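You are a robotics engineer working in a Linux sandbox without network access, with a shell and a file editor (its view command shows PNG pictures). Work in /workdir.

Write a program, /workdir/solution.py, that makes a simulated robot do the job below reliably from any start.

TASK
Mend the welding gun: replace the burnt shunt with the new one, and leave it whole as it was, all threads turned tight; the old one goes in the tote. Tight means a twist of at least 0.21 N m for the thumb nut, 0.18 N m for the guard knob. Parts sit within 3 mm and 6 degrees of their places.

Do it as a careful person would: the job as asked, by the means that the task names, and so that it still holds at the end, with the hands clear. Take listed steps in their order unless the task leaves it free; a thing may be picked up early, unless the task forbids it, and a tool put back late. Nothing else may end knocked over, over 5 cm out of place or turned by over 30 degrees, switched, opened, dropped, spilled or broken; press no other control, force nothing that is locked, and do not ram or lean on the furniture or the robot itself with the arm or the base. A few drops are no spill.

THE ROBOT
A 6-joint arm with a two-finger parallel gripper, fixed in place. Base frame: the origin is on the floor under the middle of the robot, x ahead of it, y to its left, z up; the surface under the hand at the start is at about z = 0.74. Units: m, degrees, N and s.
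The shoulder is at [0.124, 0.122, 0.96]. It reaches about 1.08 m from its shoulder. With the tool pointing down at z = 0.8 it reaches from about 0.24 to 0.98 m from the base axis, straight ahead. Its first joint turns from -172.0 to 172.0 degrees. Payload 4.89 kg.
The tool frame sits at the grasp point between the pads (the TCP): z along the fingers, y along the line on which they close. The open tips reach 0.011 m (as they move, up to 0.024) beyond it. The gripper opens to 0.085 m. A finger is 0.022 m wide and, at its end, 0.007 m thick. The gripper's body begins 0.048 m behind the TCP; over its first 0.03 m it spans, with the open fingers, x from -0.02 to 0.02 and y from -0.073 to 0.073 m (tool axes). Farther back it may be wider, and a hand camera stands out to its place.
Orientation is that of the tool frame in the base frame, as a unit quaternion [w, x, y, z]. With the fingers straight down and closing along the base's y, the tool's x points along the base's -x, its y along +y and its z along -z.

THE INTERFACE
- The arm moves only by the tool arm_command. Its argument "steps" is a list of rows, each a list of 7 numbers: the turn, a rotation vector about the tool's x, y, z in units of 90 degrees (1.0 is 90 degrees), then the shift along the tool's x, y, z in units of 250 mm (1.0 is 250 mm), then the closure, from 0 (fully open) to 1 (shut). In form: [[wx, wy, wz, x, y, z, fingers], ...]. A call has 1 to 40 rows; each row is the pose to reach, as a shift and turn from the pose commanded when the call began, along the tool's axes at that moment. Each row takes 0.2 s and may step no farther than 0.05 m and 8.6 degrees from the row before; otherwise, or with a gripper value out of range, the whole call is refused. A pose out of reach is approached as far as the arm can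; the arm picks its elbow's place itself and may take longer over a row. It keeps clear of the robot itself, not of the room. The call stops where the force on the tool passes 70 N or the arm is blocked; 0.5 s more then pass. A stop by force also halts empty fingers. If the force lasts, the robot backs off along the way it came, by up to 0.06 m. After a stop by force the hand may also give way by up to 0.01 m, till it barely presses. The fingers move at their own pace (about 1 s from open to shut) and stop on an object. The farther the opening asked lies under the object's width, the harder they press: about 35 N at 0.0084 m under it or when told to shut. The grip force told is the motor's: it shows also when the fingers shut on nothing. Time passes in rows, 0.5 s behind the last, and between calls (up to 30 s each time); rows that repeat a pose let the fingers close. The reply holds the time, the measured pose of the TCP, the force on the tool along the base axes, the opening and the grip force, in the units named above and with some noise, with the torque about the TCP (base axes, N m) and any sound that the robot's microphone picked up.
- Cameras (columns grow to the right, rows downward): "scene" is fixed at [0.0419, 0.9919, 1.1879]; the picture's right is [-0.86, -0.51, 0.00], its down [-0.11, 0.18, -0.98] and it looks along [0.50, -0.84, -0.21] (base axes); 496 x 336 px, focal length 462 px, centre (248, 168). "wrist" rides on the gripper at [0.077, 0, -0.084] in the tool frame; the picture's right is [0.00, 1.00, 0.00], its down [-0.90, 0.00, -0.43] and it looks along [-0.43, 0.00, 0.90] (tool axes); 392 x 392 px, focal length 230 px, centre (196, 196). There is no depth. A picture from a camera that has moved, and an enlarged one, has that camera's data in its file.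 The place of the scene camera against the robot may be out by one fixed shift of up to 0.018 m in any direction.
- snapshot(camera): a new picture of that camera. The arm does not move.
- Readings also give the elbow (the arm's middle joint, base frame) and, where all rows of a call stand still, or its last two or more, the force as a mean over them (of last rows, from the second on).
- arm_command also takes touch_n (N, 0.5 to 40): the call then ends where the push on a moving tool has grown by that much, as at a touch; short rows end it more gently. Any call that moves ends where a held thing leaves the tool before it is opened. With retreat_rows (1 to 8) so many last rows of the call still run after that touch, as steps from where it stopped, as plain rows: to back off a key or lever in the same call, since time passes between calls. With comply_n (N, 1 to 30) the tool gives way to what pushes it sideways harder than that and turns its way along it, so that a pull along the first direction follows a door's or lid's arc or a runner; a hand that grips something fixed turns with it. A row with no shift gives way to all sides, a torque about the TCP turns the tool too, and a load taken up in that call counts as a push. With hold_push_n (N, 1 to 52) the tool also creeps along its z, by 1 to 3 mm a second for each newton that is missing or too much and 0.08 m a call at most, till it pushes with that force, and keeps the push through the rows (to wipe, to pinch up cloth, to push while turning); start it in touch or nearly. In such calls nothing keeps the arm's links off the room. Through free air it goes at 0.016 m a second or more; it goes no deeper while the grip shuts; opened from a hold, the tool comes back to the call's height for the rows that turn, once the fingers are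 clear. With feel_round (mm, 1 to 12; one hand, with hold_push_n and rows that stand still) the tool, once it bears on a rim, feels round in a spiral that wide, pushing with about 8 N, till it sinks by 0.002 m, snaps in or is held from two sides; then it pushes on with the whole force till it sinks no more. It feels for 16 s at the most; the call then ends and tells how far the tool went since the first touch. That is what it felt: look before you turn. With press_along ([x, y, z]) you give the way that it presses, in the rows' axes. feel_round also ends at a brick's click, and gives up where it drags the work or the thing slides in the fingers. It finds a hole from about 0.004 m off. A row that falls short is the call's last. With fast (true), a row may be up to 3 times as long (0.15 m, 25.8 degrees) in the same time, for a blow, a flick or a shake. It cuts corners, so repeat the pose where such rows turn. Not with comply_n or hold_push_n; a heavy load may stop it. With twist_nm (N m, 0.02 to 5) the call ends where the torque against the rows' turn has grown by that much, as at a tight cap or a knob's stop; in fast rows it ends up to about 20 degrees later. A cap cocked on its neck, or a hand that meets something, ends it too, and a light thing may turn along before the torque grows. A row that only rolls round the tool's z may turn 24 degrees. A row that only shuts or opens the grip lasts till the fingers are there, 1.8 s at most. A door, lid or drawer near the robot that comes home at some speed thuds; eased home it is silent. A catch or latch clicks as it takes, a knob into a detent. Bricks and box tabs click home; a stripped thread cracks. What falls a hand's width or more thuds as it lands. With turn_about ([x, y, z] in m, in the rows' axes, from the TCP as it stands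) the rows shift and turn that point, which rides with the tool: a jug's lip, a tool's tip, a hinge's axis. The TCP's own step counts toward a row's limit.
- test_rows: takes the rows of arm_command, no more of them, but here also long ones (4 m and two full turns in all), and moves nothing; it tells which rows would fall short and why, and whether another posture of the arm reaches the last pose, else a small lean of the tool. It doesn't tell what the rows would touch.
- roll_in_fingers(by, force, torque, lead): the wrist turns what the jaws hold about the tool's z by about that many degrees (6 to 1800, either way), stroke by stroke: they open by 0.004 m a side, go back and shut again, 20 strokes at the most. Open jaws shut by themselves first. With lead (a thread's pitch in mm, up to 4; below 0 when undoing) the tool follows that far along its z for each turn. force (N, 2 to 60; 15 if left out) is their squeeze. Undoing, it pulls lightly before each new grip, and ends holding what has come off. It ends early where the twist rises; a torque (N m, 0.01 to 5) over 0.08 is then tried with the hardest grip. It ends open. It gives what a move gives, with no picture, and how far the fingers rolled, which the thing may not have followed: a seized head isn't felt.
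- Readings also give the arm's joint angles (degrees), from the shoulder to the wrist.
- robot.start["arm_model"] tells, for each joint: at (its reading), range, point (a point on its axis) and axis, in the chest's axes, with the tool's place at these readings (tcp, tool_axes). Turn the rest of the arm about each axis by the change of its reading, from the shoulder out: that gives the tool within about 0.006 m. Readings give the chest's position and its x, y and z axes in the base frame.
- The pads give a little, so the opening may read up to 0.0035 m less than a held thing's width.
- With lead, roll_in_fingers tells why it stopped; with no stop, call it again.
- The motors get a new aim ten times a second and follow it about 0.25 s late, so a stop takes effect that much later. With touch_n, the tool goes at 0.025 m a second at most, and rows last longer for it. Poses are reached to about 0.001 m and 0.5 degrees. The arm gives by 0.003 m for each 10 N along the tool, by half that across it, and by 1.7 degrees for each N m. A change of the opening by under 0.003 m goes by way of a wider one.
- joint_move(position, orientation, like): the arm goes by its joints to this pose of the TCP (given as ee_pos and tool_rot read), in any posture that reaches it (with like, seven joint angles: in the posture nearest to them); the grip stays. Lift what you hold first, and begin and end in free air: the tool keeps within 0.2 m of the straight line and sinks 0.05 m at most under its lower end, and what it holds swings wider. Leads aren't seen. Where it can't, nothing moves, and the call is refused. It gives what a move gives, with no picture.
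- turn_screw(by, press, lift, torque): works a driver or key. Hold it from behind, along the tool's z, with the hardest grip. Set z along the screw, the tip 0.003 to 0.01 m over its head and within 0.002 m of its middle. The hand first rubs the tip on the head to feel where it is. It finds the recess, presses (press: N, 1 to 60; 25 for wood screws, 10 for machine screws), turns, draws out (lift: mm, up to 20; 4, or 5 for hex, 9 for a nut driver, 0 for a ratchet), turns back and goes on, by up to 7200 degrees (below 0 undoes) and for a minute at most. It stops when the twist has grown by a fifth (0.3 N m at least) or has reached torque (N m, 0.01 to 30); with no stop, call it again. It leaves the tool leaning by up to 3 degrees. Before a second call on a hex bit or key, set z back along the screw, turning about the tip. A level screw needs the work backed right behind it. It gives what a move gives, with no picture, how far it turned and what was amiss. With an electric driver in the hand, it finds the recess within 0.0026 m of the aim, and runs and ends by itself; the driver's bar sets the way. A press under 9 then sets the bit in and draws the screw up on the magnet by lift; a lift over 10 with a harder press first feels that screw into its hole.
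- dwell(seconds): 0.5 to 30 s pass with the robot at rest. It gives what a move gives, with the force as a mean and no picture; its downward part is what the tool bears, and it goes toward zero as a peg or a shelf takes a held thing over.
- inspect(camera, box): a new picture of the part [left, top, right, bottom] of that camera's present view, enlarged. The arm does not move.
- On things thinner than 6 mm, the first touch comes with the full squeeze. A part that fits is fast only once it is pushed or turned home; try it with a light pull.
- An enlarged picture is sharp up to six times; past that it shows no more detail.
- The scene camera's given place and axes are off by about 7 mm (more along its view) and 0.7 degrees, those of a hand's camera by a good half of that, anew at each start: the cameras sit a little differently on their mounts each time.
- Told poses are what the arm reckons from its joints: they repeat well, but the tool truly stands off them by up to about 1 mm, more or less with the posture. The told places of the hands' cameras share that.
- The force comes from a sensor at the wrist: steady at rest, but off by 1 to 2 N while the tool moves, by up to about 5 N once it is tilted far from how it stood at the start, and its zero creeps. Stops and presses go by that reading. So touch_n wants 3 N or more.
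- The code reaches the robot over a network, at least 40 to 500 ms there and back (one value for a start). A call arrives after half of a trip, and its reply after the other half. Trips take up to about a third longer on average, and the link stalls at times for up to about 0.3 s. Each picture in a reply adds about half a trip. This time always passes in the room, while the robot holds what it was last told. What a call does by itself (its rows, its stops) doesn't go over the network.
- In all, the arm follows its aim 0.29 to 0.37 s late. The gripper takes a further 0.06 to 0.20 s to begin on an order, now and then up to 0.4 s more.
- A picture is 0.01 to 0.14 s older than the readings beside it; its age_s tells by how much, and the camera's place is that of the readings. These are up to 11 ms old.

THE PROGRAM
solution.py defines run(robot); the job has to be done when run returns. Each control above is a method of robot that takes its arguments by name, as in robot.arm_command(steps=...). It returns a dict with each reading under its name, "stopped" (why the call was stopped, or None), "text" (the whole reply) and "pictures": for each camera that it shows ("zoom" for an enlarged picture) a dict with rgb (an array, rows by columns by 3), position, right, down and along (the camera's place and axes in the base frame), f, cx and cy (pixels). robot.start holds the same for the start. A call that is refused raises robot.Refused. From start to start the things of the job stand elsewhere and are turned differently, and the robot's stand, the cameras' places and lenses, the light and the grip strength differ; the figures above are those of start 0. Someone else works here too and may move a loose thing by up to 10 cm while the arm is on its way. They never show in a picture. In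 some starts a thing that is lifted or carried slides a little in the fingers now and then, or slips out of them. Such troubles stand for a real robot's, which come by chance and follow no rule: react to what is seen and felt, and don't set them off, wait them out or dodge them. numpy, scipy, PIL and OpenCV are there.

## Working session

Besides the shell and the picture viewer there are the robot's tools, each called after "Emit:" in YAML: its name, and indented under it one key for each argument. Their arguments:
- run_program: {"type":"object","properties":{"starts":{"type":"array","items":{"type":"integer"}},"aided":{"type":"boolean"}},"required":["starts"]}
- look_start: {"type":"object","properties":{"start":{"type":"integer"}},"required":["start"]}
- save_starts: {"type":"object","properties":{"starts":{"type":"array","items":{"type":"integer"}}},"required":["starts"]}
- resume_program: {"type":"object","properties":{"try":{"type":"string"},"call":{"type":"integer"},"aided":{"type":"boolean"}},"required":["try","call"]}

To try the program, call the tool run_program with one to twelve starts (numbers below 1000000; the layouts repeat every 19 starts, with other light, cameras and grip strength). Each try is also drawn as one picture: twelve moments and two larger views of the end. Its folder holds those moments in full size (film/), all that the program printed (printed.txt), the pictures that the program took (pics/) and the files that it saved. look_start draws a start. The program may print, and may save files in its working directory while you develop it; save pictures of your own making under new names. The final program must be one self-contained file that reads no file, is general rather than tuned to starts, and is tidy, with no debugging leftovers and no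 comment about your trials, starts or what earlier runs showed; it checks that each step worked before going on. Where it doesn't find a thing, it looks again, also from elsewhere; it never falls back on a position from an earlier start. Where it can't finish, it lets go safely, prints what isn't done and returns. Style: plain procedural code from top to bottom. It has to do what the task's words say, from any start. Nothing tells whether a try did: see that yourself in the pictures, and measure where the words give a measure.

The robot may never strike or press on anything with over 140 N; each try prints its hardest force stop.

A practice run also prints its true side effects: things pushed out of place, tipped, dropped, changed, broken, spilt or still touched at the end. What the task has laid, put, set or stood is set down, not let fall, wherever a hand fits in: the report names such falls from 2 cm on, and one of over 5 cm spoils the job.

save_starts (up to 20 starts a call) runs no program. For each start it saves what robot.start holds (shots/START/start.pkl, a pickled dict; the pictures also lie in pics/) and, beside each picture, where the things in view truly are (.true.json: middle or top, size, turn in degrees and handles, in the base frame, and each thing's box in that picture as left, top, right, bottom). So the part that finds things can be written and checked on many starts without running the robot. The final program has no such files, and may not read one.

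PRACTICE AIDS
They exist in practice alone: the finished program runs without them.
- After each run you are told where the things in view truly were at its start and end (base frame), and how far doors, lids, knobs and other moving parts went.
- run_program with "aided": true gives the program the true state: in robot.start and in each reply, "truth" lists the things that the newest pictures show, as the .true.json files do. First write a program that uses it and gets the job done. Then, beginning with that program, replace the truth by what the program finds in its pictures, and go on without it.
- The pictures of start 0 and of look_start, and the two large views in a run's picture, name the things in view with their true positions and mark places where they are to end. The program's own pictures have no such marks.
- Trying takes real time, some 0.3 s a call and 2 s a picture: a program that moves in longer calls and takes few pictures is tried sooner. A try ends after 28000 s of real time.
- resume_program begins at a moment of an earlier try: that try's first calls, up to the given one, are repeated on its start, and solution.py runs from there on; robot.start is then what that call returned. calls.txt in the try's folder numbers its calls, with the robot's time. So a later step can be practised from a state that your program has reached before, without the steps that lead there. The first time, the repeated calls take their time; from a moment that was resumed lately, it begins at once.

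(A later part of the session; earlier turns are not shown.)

```bash
cd /workdir/dev; cat df.py; echo ------------; cat l7.py; echo ------------; cat harness.py; echo -----------; cat expC.py; echo ------; cat ds.py; echo -----; cat ed.py; cat build.sh
```

```text
from ds import *
import time,os
K=float(os.environ.get('K',0.8)); CW=float(os.environ.get('CW',0.4)); GROW=float(os.environ.get('GROW',0.003))
def drum_model(rows, holes, shades):
    bits=[]
    for r,z in [(r,z) for r,*ends in rows for z in ends]+holes:
        n=int(r*1500)
        bits+=[[x,y,z,-2*np.pi*y/n,2*np.pi*x/n,0] for x,y in circle(0,0,r,n)[:,:2]]
    bits+=[[0,y,z,0,0,(t-b)/3] for r,b,t in rows for y in (r,-r) for z in np.linspace(b,t,7)[1::2]]
    bits=np.array(bits)
    probes=np.array([[x,y,z] for r,b,t in rows for g in (-GROW,GROW) for x,y in circle(0,0,r+g,12)[:,:2] for z in (b-g*.7,t+g*.7)])
    el=np.radians(np.arange(-90,91,3.0))
    d=np.column_stack([np.cos(el),0*el,np.sin(el)])
    def first_met(points,steps):
        x,y,z=np.moveaxis(points[None,:,None]+steps[:,None]*d[:,None,None],-1,0)
        met=sum(k*((np.hypot(x,y)<r-1e-4)&(z>b+1e-4)&(z<t-1e-4)) for k,(r,b,t) in enumerate(rows,1))
        return np.take_along_axis(met,np.argmax(met>0,-1)[...,None],-1)[...,0]
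    vis=first_met(bits[:,:3],np.arange(0.0005,0.04,0.0005))==0
    lab=first_met(probes,np.arange(0.04,-0.04,-0.0005))
    return bits,vis,probes,np.array(shades)[lab]
MODELS={'knob':drum_model([(0.015,0.009,0.023),(0.008,0,0.009)],[(0.0033,0.0)],(-1,1,-1)),
        'nut':drum_model([(0.0147,0.006,0.018),(0.008,0,0.006)],[(0.0041,0.0),(0.0041,0.018)],(-1,1,1)),
        'washer':drum_model([(0.0155,0,0.01)],[(0.0045,0.0),(0.0045,0.01)],(0,1))}
def make_merit(name,kind,views,point,blurs=(0.4,),parts=False):
    bits,vis,probes,lab=MODELS[name]
    fields=[]
    for view in views:
        mm = pixels_per_metre(view, pose(*point)) / 1000
        image = cv2.GaussianBlur(view.image, (0, 0), 0.25 * mm)
        edges = edge_field(image, (6 + 0.08 * image.mean(-1)) / mm)[0]
        field = (np.dstack([edges.real, edges.imag, kind.tint(image)]) * view.seen[..., None]).astype(np.float32)
        fields.append(np.mean([cv2.GaussianBlur(field, (0, 0), s * mm) for s in blurs],0))
    def merit(middles,turns,parts=False):
        axes=turns[:,:,2]; S=[];Ls=[];Ci=[];Co=[]
        for view,field in zip(views,fields):
            sight=unit(view.camera[:3,3]-middles); side=unit(np.cross(axes,sight))
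            frames=np.stack([np.cross(side,axes),side,axes],1)
            k=np.rint(np.degrees(np.arcsin((sight*axes).sum(1)))/3+30).astype(int)
            origin=(middles-axes*kind.top/2)[:,None]
            a,b_=(project(view,origin+(bits[:,:3]+s*bits[:,3:])@frames) for s in (-.5,.5))
            steps=(b_-a)@[1,1j]; way=steps**2/(abs(steps)+1e-9)*vis[k]
            s=-((sample(field,(a+b_)/2)@[1,-1j,0])*way).real
            S.append(s.sum(1)-K*abs((s*way/(abs(way)+1e-9)).sum(1))); Ls.append(abs(way).sum(1)-K*abs(way.sum(1)))
            c=sample(field,project(view,origin+probes@frames))[...,2]
            Ci.append((c*(lab[k]>0)).sum(1)/(lab[k]>0).sum(1)); Co.append((c*(lab[k]<0)).sum(1)/((lab[k]<0).sum(1)+1e-9))
        E=np.sum(S,0)/np.sum(Ls,0); ci=np.mean(Ci,0); co=np.mean(Co,0)
        if parts: return E,ci,co
        return E+CW*(ci-co)
    return merit
def fit(name,kind,views,point,merit):
    heights = np.maximum(point[2] + np.array([-0.02, 0.02]), now.gun[2, 3] + kind.top / 2 + np.array([-0.002, 0.012]))
    bounds = [*np.add.outer(point[:2], (-0.022, 0.022)), heights, (0, 90 if name=='washer' else 180), (0, 0), (-230, 230)]
    return best_pose(kind,merit,bounds)
TT='036s19_00 036s19_07 036s19_08 036s19_10 036s20_03 036s20_04 036s20_07 036s22_00 036s22_20 036s22_23 036s23_00 036s25_01 036s26_01 036s27_00 036s28_05 036s28_08 036s29_00 036s29_17 036s30_00 036s30_06'.split()
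if __name__=='__main__':
    import sys
    blurs=eval(sys.argv[1]); which=sys.argv[2]
    tags=TT if which=='T' else [l.split()[0] for l in sorted(open('/tmp/F0.txt'),key=lambda l:l.split()[2],reverse=True)][:24] if which=='F' else which.split(',')
    for tag in tags:
        d,part,views=case(f'/tmp/set/e_{tag}.pkl'); name=d['name'].split()[-1]; kind=part.kind; t0=time.time()
        merit=make_merit(name,kind,views,d['point'],blurs); m,p=fit(name,kind,views,d['point'],merit)
        mid=middle_of(kind,p); t=min(d['true'],key=lambda t:norm(mid-t['centre'])) if d['true'] else dict(centre=mid*0)
        print(tag,name,'%.2f'%m,np.round(np.ravel(merit(mid[None],p[None,:3,:3],True)),2),'err',np.round((mid-t['centre'])*1e3),'tilt %.0f'%np.degrees(np.arccos(p[2,2])),t.get('tilt'),'guess',np.round((d['point']-t['centre'])*1e3),'%.1fs'%(time.time()-t0),flush=True)
------------
from ds import *
import sys,time
exec(open('l6.py').read().split('def odd_spots')[0].split('import sys')[1])
def clear_each(points,fixtures=FIXTURES):
    x,y,z=apply(inv(now.gun),points).T
    return np.min([np.max([x0-x,x-x1,y0-y,y-y1,z-top],axis=0) for x0,x1,y0,y1,top in fixtures],0)
def change(part, old, new):
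    rows, columns = np.indices(new.seen.shape)
    rays = np.dstack([(np.dstack([columns, rows]) - new.centre) / new.f, np.ones(rows.shape)])
    pixels = project(old, apply(new.camera, 0.42 * rays))
    was = sample(old.image, pixels)
    new.seen *= sample(old.seen, pixels) > 0.99
    gain=np.median(was[new.seen > 0] / (new.image[new.seen > 0] + 1))
    was,present = np.minimum([was,new.image * gain],255*min(1,gain))
    low, high = cv2.erode(was, np.ones((3, 3))), cv2.dilate(was, np.ones((3, 3)))
    surely, or_shadow = (np.maximum(present - high, shade * low - present).max(-1) for shade in (0.75, 1.0))
    changed = np.float32(0.75 * np.clip(surely / 20 - 0.25, 0, 1) + 0.25 * np.clip(or_shadow / 25 - 0.2, 0, 1))
    outline = project(new, apply(part.memory.place, corners(part.kind) * (1.6 if part.kind.is_round else 1.1,)*1 * [1,1,1/1.1]))
    cv2.fillConvexPoly(changed, cv2.convexHull(outline.astype(np.int32)), float(not part.kind.is_round))
    return changed * new.seen * (part.kind.is_round or part.kind.tint(new.image))
def oddity(view):
    usual=cv2.medianBlur(np.uint8(view.image),41)
    return np.float32(np.clip(4*norm(view.image-usual,axis=-1)/(norm(usual,axis=-1)+30)-0.2,0,1))*view.seen
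def points(part,views,maps,centre):
    axis=np.arange(-0.45,0.45,0.005)
    grid=lattice(axis,axis,np.arange(0.008,0.15,0.007))+[*centre[:2],now.gun[2,3]]
    grid=grid[(grid[:,2]<now.gun[2,3]+0.02)|(clear_each(grid,FIXTURES[:-2])<0.04)]
    score=0
    for view,shown in zip(views,maps):
        if part.kind.is_round:
            shown=cv2.GaussianBlur(cv2.morphologyEx(shown,cv2.MORPH_OPEN,np.ones((OP,OP))),(0,0),4)
            shown=shown-RING*cv2.dilate(shown,cv2.circle(np.zeros((45,45),np.uint8),(22,22),22,1))
        else: shown=cv2.GaussianBlur(shown,(0,0),12)
        x,y=np.clip(project(view,grid)+0.5,0,391).astype(int).T
        shown[[0,-1]]=0; shown[:,[0,-1]]=0
        score=score+np.clip(shown,0,1)[y,x]**POW
    out=[]
    while len(out)<4:
        k=np.argmax(score); out.append((score[k],grid[k])); score[norm(grid[:,:2]-grid[k,:2],axis=1)<0.035]=0
    return out
mode=sys.argv[1]; OP=int(sys.argv[2]); RING=float(sys.argv[3]); POW=float(sys.argv[4])
last=None; ranks=[]
for f in files('d'):
    d,part,views=case(f)
    if part.kind.is_round==(mode=='big'): continue
    sig=(d['tag'][:6],d['name'],[np.round(t['centre'],2).tolist() for t in d['true']])
    if sig==last or not d['true']: continue
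    last=sig
    ts=[t for t in d['true'] if not (abs(G(t['centre'])[0]-0.065)<0.004 and abs(G(t['centre'])[1])<0.004 and d['name'][:4]!='rear')]
    if not ts: continue
    if mode=='odd':
        ts=[t for t in ts if 0<G(t['centre'])[2]<0.018]
        if not ts: continue
        for v in views: mask_known(v,d,ts[0])
        maps=[oddity(v) for v in views]
    else: maps=[change(part,o,n) for o,n in zip(part.memory.views,views)]
    t0=time.time(); P=points(part,views,maps,d['ends'].mean(0))
    lim=0.02 if part.kind.is_round else 0.07
    hit=[(k,t) for k,(s,p) in enumerate(P) for t in ts if norm(p-t['centre'])<lim]
    t=hit[0][1] if hit else ts[0]
    moved=norm(d['place'][:2,3]-t['centre'][:2])
    ranks.append(hit[0][0] if hit else 9)
    if len(sys.argv)>5: print(d['tag'],d['name'],G(t['centre']),t['tilt'],'moved %.3f'%moved,'rank',ranks[-1],np.round([s for s,p in P],2),np.round((P[hit[0][0]][1]-t['centre'])*1e3) if hit else [G(p) for s,p in P[:2]],'%.1f'%(time.time()-t0))
print(sys.argv[1:],np.bincount(ranks))
------------


# ================= development harness (never part of the final file) =================
import pickle as _pk
_LOG = []
import builtins as _bi
_F = open("log.txt", "w")
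def print(*a):
    _bi.print(*a, file=_F, flush=True)
    if not str(a[0]).startswith(("   ", "Done")): _bi.print(*a)
    if str(a[0]).startswith("Done"):
        _bi.print(f"   STATE at call {now.robot.n}", file=_F, flush=True)
        st = {k: getattr(now, k) for k in ("gun", "work_yaw", "mount", "camera_error", "shoulder", "closure")}
        st["parts"] = {n: {k: getattr(p, k) for k in ("place", "seat", "gap", "lost", "on_gun")} for n, p in now.parts.items()}
        _pk.dump(st, open(f"state_{now.robot.n}.pkl", "wb"))
class _Proxy:
    def __init__(self, robot):
        self._r = robot; self.start = robot.start; self.Refused = robot.Refused; self.truth = robot.start.get("truth"); self.n = 0
    def __getattr__(self, name):
        f = getattr(self._r, name)
        def call(**kw):
            r = f(**kw); self.n += 1
            if r.get("truth"): self.truth = r["truth"]
            if "ee_pos" in r:
                o = {k: v for k, v in kw.items() if k != "steps"}
                extra = [l for l in r["text"].split("\n") if not l.startswith(("time_s", "ee_pos", "tool_rot", "force", "mean force", "wrist_t", "opening", "grip_f", "joint", "elbow", "chest"))]
                q = r["tool_rot"]; R = Rotation.from_quat([*q[1:], q[0]]).as_matrix()
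                print(f"   #{self.n} t{r['time_s']:.0f} {name[:4]}{len(kw.get('steps', []))} {o or ''} p{r['ee_pos']} h{heading(R):.1f} tl{tilt(R):.1f} j7 {r['joint angles'][6]} F{r.get('mean force', r['force'])} Tz{r['wrist_torque'][2]} o{r['opening']}", " | ".join(extra).replace("the force on the tool changed by as much as was asked","TOUCH").replace("; the commanded pose now lies on the row's line, as far along as the tool got","")[:300])
            return r
        return call
def _truth(kind, place):
    key = {id(KNOB): "knob", id(NUT): "nut", id(WASHER): "washer", id(GUARD): "shunt guard", id(NEW_SHUNT): "new shunt", id(BURNT_SHUNT): "burnt", id(TOTE): "tote"}[id(kind)]
    out = []
    for t in now.robot.truth or []:
        if key in t["name"]:
            c = np.array(t.get("centre", t.get("top")), float); c[2] = t["foot_top_z"][0] if "foot_top_z" in t else c[2] - 0.004
            out.append((norm(c - place[:3, 3]), np.round((place[:3, 3] - c) * 1e3, 1).tolist(), round(float(wrap(heading(place) - t["yaw"] - (0 if kind is TOTE else 90), 180)), 1), t.get("tilt")))
    return min(out, key=lambda o: o[0])[1:] if out else None
_refine, _candidates, _hand_view, _run, _calibrate, _measure_hold, _find = refine, candidates, hand_view, run, calibrate, measure_hold, find
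def hand_view(picture, tool, opening):
    view = _hand_view(picture, tool, opening); view.index = len(_LOG)
    _LOG.append(dict(n=now.robot.n, pic=picture, tool=tool, opening=opening, error=now.camera_error, truth=now.robot.truth, fits=[], asks=[]))
    return view
def candidates(view, kind, near, radius, swing):
    c = _candidates(view, kind, near, radius, swing); now.scores.update({id(p): s for s, p in c}); now.keep += c; return c
def refine(view, kind, place, free):
    r = _refine(view, kind, place, free); now.tried.append((now.scores[id(place)], *r)); return r
def find(view, part, near, radius, swing=90, lifts=(0.0,)):
    now.scores, now.tried, now.keep = {}, [], []
    place = _find(view, part, near, radius, swing, lifts)
    name = [k for k, v in globals().items() if v is part.kind and k.isupper()][0]
    _LOG[view.index]["asks"].append((name, near, radius, swing, lifts, place, view.camera, view.seen > 0.5))
    show = [t for t in now.tried if t[1] is place] or now.tried[:1]
    rest = max([min(1, t[0] / max(t[3], .01)) + t[2] for t in now.tried if show and apart(t[1], show[0][1]) > 0.002] + [0])
    for s, p, sup, vis in show:
        _LOG[view.index]["fits"].append((name, p))
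        print(f"   @{view.index} {part.name} {'OK' if place is not None else 'NONE'} r{radius:.3f} free={len(lifts) > 1} score{s:.2f} sup{sup:.2f} vis{vis:.2f} merit{min(1, s / max(vis, .01)) + sup:.2f} next{rest:.2f} at{np.round(p[:3, 3], 4).tolist()} h{heading(p):.1f} tl{tilt(p):.1f} err{_truth(part.kind, p)}")
    if not show: print(f"   @{view.index} {part.name} NONE no candidates")
    return place
def calibrate():
    v = _calibrate(); e = now.camera_error
    print("   CAL", np.round(e[:3, 3] * 1e3, 1), np.round(Rotation.from_matrix(e[:3, :3]).as_rotvec(degrees=True), 2), "gun", np.round(now.gun[:3, 3], 4), round(heading(now.gun), 2), _truth(GUARD, now.parts["guard"].seat))
    return v
def measure_hold(part):
    _measure_hold(part); d = now.hold @ inv(part.kind.hold)
    print("   HOLD", part.name, np.round((now.hold - part.kind.hold)[:3, 3] * 1e3, 1), np.round(Rotation.from_matrix(d[:3, :3]).as_rotvec(degrees=True), 1))
_locate, _askew, _examine, _likely, _fitsil, _set_down = locate, askew_grasps, examine, likely_points, fit_silhouettes, set_down
_DROPS = []; _EXAMS = []
def _true_all(part):
    key = {"knob": "knob", "guard": "shunt guard", "burnt shunt": "burnt", "new shunt": "new shunt"}.get(part.name, part.name.split()[-1])
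    return [(np.round(apply(inv(now.gun), t["centre"]), 3).tolist(), round(float(wrap(t["yaw"] + 90 - heading(now.gun)))), t.get("tilt")) for t in now.robot.truth or [] if key in t["name"] and "centre" in t]
def _show(kind, p):
    return None if p is None else (np.round(apply(inv(now.gun) @ p, (0, 0, kind.size[2] / 2)), 3).tolist(), np.round(Rotation.from_matrix((inv(now.gun) @ p)[:3, :3]).as_euler("xyz", degrees=True)).tolist())
def likely_points(part, views, maps):
    g = _likely(part, views, maps)
    _DROPS.append(dict(name=part.name, before=[v.index for v in part.memory.views], after=[v.index for v in views], ends=part.memory.ends, place=part.memory.place, gun=now.gun, truth=now.robot.truth, guesses=[pose(*p) for p in g]))
    _pk.dump(_DROPS, open("drops.pkl", "wb"))
    print("   POINTS", part.name, [np.round(apply(inv(now.gun), p), 3).tolist() for p in g], "TRUE", _true_all(part))
    return g
def fit_silhouettes(kind, views, maps, point):
    p = _fitsil(kind, views, maps, point); print("   SILH", _show(kind, p)); return p
def examine(part, guess):
    m, p = _examine(part, guess)
    _EXAMS.append(dict(name=part.name, views=list(range(len(_LOG) - 3, len(_LOG))), point=middle_of(part.kind, guess), gun=now.gun, truth=now.robot.truth, merit=m, pose=p))
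    _pk.dump(_EXAMS, open("exams.pkl", "wb"))
    print("   EXAM", part.name, f"@{len(_LOG) - 3}", round(m, 2), _show(part.kind, p), "other" if is_another(part, p) else "")
    return m, p
def locate(part):
    p = _locate(part)
    print("   LOCATE", part.name, _show(part.kind, p), "TRUE", _true_all(part), "t", now.reading["time_s"])
    _pk.dump(_LOG, open("log.pkl", "wb"))
    return p
def askew_grasps(part, lying):
    o = list(_askew(part, lying)); m, tool, above, w = max(o, key=lambda o: o[0]); r = inv(now.gun) @ tool
    a, hold = most_upright(part.kind, inv(tool) @ lying, w - 0.018)
    print("   FETCH", part.name, "merit", round(m, 4), "ease", round(ease(part, lying, tool, w), 4), "tcp", np.round(r[:3, 3], 3).tolist(), "h", round(heading(r)), "up", np.round(r[2, :3], 2).tolist(), "w", w, "awk", round(a), "stance up", np.round(hold[:3, 2], 2).tolist())
    return o
import os as _os, random as _random
_RNG = _random.Random(_os.urandom(4))
_STRESS = {}
_INJ = Record(left=None, count=0)
_take_hold, _command = take_hold, command
def take_hold(part, hold):
    _take_hold(part, hold)
    p, longest = _STRESS.get(part.name.split()[-1], (0, 0))
    _INJ.left = _RNG.uniform(0.03, longest) if _INJ.count < 4 and not part.lost and _RNG.random() < p else None
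def command(rows, **options):
    if now.held is not None and _INJ.left is not None and "hold_push_n" not in options:
        steps = norm(np.diff(np.vstack([[0, 0, 0], np.array(rows)[:, 3:]]), axis=0), axis=1).cumsum()
        if steps[-1] > _INJ.left:
            k = int(np.argmax(steps > _INJ.left)); part = now.held
            wide = float(1 - open_width(part.kind) / FULL_OPENING)
            out = [[*(np.divide(row[:3], 90)), *(np.divide(row[3:], 0.25)), now.closure if i < k else wide] for i, row in enumerate((rows + rows[-1:] * 2)[:min(40, k + 2)])]
            note(now.robot.arm_command(steps=np.array(out).tolist(), **options))
            print("DROP", part.name, "at", np.round(apply(inv(now.gun) @ now.tool @ now.hold, (0, 0, 0)), 3))
            now.held, _INJ.left = None, None; _INJ.count += 1
            part.place, part.lost = pose(*now.tool[:2, 3], now.gun[2, 3], heading(now.tool @ now.hold)), True
            set_opening(open_width(part.kind))
            _command([[0, 0, 0, 0, 0, -0.003]] * 3)
            raise Setback(f"the {part.name} was let go on purpose")
        _INJ.left -= steps[-1]
    return _command(rows, **options)
def run(robot):
    try:
        _run(_Proxy(robot))
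    finally:
        _pk.dump(_LOG, open("log.pkl", "wb"))
-----------

class _Over(Exception): pass
_park = park
def _drop(part):
    now.held = None
    part.place, part.lost = pose(*now.tool[:2, 3], now.gun[2, 3], heading(now.tool @ now.hold)), True
    print("DROP", part.name, "at", np.round(apply(inv(now.gun) @ now.tool @ now.hold, (0, 0, 0)), 3), "tilt", round(tilt(now.tool)))
    set_opening(open_width(part.kind))
    command([[0, 0, 0, 0, 0, -0.003]] * 3)
def _tilted(part):
    for _ in range(400):
        big = not part.kind.is_round
        place = now.gun @ pose(_RNG.uniform(-0.28, -0.15), _RNG.uniform(-0.25, 0.25))
        lean = _RNG.uniform(70, 100) if part.kind is not GUARD else _RNG.uniform(0, 30)
        tool = pointing_down(*place[:2, 3], now.gun[2, 3] + (_RNG.uniform(0.07, 0.11) if part.kind is not GUARD else 0.16), _RNG.uniform(-180, 180)) @ turned(about_y=lean)
        if part.kind is GUARD: tool = tool @ turned(about_x=_RNG.choice((-1, 1)) * _RNG.uniform(50, 75))
        if abs(tool[:3, 2] @ wrist_axes(tool)[2]) < 0.6 and abs(wrist_angle(tool)) < 130 and ease(part, place, tool, 0.05) > 0.007 and clearance(apply(tool @ now.hold, part.kind.skin[:, :3]) - [0, 0, 0.2], (part.name,)) > 0.02:
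            up = pointing_down(*tool[:2, 3], carry_height() + 0.04, heading(tool @ turned(about_y=-lean)) if part.kind is not GUARD else heading(tool))
            travel(up)
            for share in (0.5, 1.0):
                turn = Rotation.from_matrix((inv(up) @ tool)[:3, :3]).as_rotvec() * share
                goal = up @ nudge([0, 0, 0, *turn]); rel = inv(now.tool) @ goal
                rv = Rotation.from_matrix(rel[:3, :3]).as_rotvec(degrees=True)
                command([[*(rv * k / 8), *(rel[:3, 3] * k / 8)] for k in (1, 2, 3, 4, 5, 6, 7, 8, 8)])
            d = inv(now.tool)[:3, :3] @ [0, 0, tool[2, 3] - now.tool[2, 3]]
            command([[0, 0, 0, *(d * k / 12)] for k in range(1, 13)])
            _drop(part)
            d = inv(now.tool)[:3, :3] @ [0, 0, 0.12]
            command([[0, 0, 0, *(d * k / 4)] for k in range(1, 5)])
            rel = inv(now.tool) @ up; rv = Rotation.from_matrix(rel[:3, :3]).as_rotvec(degrees=True)
            command([[*(rv * k / 16), *(rel[:3, 3] * k / 16)] for k in range(1, 17)])
            return
    print("no tilted pose"); _drop(part)
def _fling(part, a, b, share):
    pa, pb = hand_pose(part, a, now.hold), hand_pose(part, b, now.hold)
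    height = max(carry_height(pb), pa[2, 3])
    line = pb[:3, 3] - pa[:3, 3]; line[2] = 0; length = norm(line); u = line / length
    lead = min(0.08, share * length)
    travel(pose(*(u * (share * length - lead))) @ raised(pa, height - pa[2, 3]))
    d = inv(now.tool)[:3, :3] @ u
    shut, wide = now.closure, float(1 - open_width(part.kind) / FULL_OPENING)
    rows = [[0, 0, 0, *(d * lead * k / 2 / 0.25), shut if k < 3 else wide] for k in (1, 2, 3)]
    note(now.robot.arm_command(steps=np.array(rows + rows[-1:]).tolist()))
    _drop(part)
def _tilt_of(part):
    ts = _true_all(part); p = apply(inv(now.gun), part.memory.place[:3, 3])
    return min(ts, key=lambda t: norm(np.subtract(t[0], p)))[2] if ts else None
def experiment():
    global TRIES
    TRIES = 4; dead = set(); tested = False
    while now.reading["time_s"] < 2300 and len(dead) < 3:
        name = _RNG.choice(["knob"] * 6 + ["front nut"] * 4 + ["front washer"] * 3 + ["guard"] * 4 + ["new shunt"] * 2)
        if name in dead: continue
        part = now.parts[name]
        try:
            persist(take, part, part.seat)
            try:
                if _RNG.random() < 0.6: _tilted(part)
                else: _fling(part, part.memory.place, part.seat, _RNG.uniform(0.25, 0.95))
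            except Setback as why:
                print("natural", why)
            t0 = now.reading["time_s"]
            persist(take, part, part.seat)
            print("RESULT ok", name, "dt", round(now.reading["time_s"] - t0), "true tilt", _tilt_of(part))
            if name == "front nut" and not tested and (_tilt_of(part) or 0) > 150:
                tested = True
                try:
                    slip_on(part); start_thread(part); print("RESULT upside-down nut took on its thread")
                except Setback as why:
                    print("RESULT upside-down nut:", why)
            persist(_park, part)
        except Setback as why:
            print("RESULT FAIL", name, why); dead.add(name)
            if now.held is not None: rise(); _drop(now.held)
            rise()
def park(part):
    if part.name == "rear nut": return
    if part.name == "rear washer":
        experiment(); raise _Over()
    _park(part)
_run2 = run
def run(robot):
    try: _run2(robot)
    except _Over: pass
------
from off import *
def key(n): return {"knob": "knob", "guard": "shunt guard", "burnt shunt": "burnt", "new shunt": "new shunt"}.get(n, n.split()[-1])
def V(e):
    now.camera_error=e['error']; v=hand_view(e['pic'],e['tool'],e['opening']); v.tool=e['tool']; return v
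def case(f):
    d=pickle.load(open(f,'rb')); setup(); now.gun=d['gun']; part=now.parts[d['name']]
    d['tag']=f.split('/')[-1][2:-4]
    d['true']=[t for t in d['truth'] or [] if key(d['name']) in t['name'] and 'centre' in t]
    if 'before' in d:
        now.work_yaw=heading(d['after'][0]['tool'])
        part.memory=Record(ends=d['ends'],place=d['place'],views=[V(e) for e in d['before']])
        views=[V(e) for e in d['after']]
    else:
        views=[V(e) for e in d['views']]; now.work_yaw=heading(d['views'][0]['tool'])
    set_gun(now.gun) if False else None
    return d,part,views
def G(p): return np.round(apply(inv(now.gun),p),3).tolist()
def files(kind,pat=''): return sorted(glob.glob(f'/tmp/set/{kind}_*{pat}*.pkl'))
-----
class Ed:
    def __init__(self, path='main.py'):
        self.path = path; self.s = open(path).read()
    def rep(self, old, new):
        assert self.s.count(old) == 1, (self.s.count(old), old)
        self.s = self.s.replace(old, new)
    def func(self, name, new):
        import re
        m = re.search(r'^def ' + name + r'\(.*?(?=^\S|\Z)', self.s, re.S | re.M) if False else None
        i = self.s.index('\ndef ' + name + '(') + 1
        j = self.s.find('\n\n\n', i)
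        j = len(self.s) if j < 0 else j + 1
        self.s = self.s[:i] + new.lstrip('\n') + (self.s[j:] if new.strip() else self.s[j + 2:])
    def save(self):
        open(self.path, 'w').write(self.s)
#!/bin/sh
cd /workdir/dev
if [ "$1" = final ]; then cp main.py ../solution.py; else cat main.py harness.py > ../solution.py; fi
python -m py_compile ../solution.py && rm -rf ../__pycache__
```

```bash
cd /workdir/dev; cat l6.py; echo ------; cat off.py; ls /tmp/set | wc -l; ls ../runs | tail -30; free -m; nproc
```

```text
from ds import *
import sys
KIND={'knob':KNOB,'nut':NUT,'washer':WASHER,'shunt guard':GUARD,'new shunt':NEW_SHUNT,'burnt':BURNT_SHUNT,'tote':TOTE}
def mask_known(view,d,target):
    for x0,x1,y0,y1,top in FIXTURES: hide(view,apply(now.gun,lattice((x0,x1),(y0,y1),(0,top))))
    for t in d['truth']:
        for k,kind in KIND.items():
            if k in t['name'] and t is not target:
                c=t.get('centre',t.get('top')); z=t['foot_top_z'][0] if 'foot_top_z' in t else now.gun[2,3]
                hide(view,apply(pose(c[0],c[1],z,t['yaw']+(0 if kind is TOTE else 90)),corners(kind)+np.sign(corners(kind))*[.008,.008,0]))
def odd_spots(view,near):
    axis=np.arange(-0.3,0.3,0.002)
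    grid=(lattice(axis,axis,0.008)+near).reshape(len(axis),-1,3)
    pixels=project(view,grid); flat=np.uint8(sample(view.image,pixels))
    usual=cv2.medianBlur(flat,31)
    contrast=np.float32(np.minimum(norm(np.float32(flat)-usual,axis=-1)/(norm(usual,axis=-1)+30),0.3))*(sample(view.seen,pixels)>.99)
    contrast=cv2.GaussianBlur(contrast,(0,0),4)
    score=contrast-cv2.dilate(contrast,cv2.circle(np.zeros((37,37),np.uint8),(18,18),18,1))
    out=[]
    for _ in range(5):
        _,s,_,(c,r)=cv2.minMaxLoc(score); out.append((s,grid[r,c])); cv2.circle(score,(c,r),12,-1,-1)
    return out
last=None; R=[]
for f in files('d'):
    d,part,views=case(f)
    if not part.kind.is_round: continue
    sig=(d['tag'][:6],d['name'],[np.round(t['centre'],2).tolist() for t in d['true']])
    if sig==last: continue
    last=sig
    for t in d['true']:
        g=G(t['centre'])
        if g[2]>0.02 or g[2]<0: continue
        o=[]
        for v in views:
            if sample(v.seen,project(v,np.array([[t['centre']]]))+[[[0,-10]]])[0,0]<.99: continue
            keep=v.seen.copy(); mask_known(v,d,t)
            S=odd_spots(v,np.array([*v.tool[:2,3],now.gun[2,3]])); v.seen=keep
            hit=[k for k,(s,p) in enumerate(S) if norm(p[:2]-t['centre'][:2])<0.02]
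            o.append((hit[0],round(S[hit[0]][0],2),round(max(s for k,(s,p) in enumerate(S) if k!=hit[0]),2)) if hit else 'MISS')
        print(d['tag'],d['name'],g,t['tilt'],o)
        break
------
# offline helpers
import main as M, numpy as np, cv2, pickle, glob
from main import *
def setup():
    now.camera_error=np.eye(4); now.held=None; now.aside=None; now.blocked=[]; now.shoulder=np.array([.06,0,.96])
    now.parts={name: Record(name=name, kind=kind, offset=offset, place=None, on_gun=True) for name, kind, offset in PARTS}
def T4(p,R):
    T=np.eye(4); T[:3,:3]=R; T[:3,3]=p; return T
def draw(view,kind=None,place=None,sc=1):
    im=view.image.copy(); im[view.seen<0.5]=im[view.seen<0.5]*0.7+[0,60,0]
    im=cv2.resize(np.clip(im,0,255).astype('u1'),None,fx=sc,fy=sc)
    if place is not None:
        xy, outward, wall = kind.edges[:, :2], kind.edges[:, 2:4], kind.edges[:, 4]
        facing = ((apply(inv(place), view.camera[:3, 3])[:2] - xy) * outward).sum(1) > 0
        for x,y in (project(view,apply(place,np.column_stack([xy, kind.top - wall * facing])))+.5)*sc: 
            if 0<=x<im.shape[1] and 0<=y<im.shape[0]: im[int(y),int(x)]=(255,0,255)
    return im
def mont(T,cols,out='/tmp/m.png'):
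    h=max(t.shape[0] for t in T); w=max(t.shape[1] for t in T)
    T=[np.pad(t,((0,h-t.shape[0]),(0,w-t.shape[1]),(0,0))) for t in T]
    while len(T)%cols: T.append(T[0]*0)
    cv2.imwrite(out,np.vstack([np.hstack(T[k:k+cols]) for k in range(0,len(T),cols)])[:,:,::-1])
595
030_start15
030_start5
030_start7
031_start1
031_start7
031_start8
031_start9
032_start1
033_start1
034_start1
035_start10
035_start11
035_start12
035_start13
035_start14
035_start2
035_start3
035_start6
036_start19
036_start20
036_start21
036_start22
036_start23
036_start24
036_start25
036_start26
036_start27
036_start28
036_start29
036_start30
               total        used        free      shared  buff/cache   available
Mem:            3984         381        2557          13        1280        3602
Swap:              0           0           0
2
```

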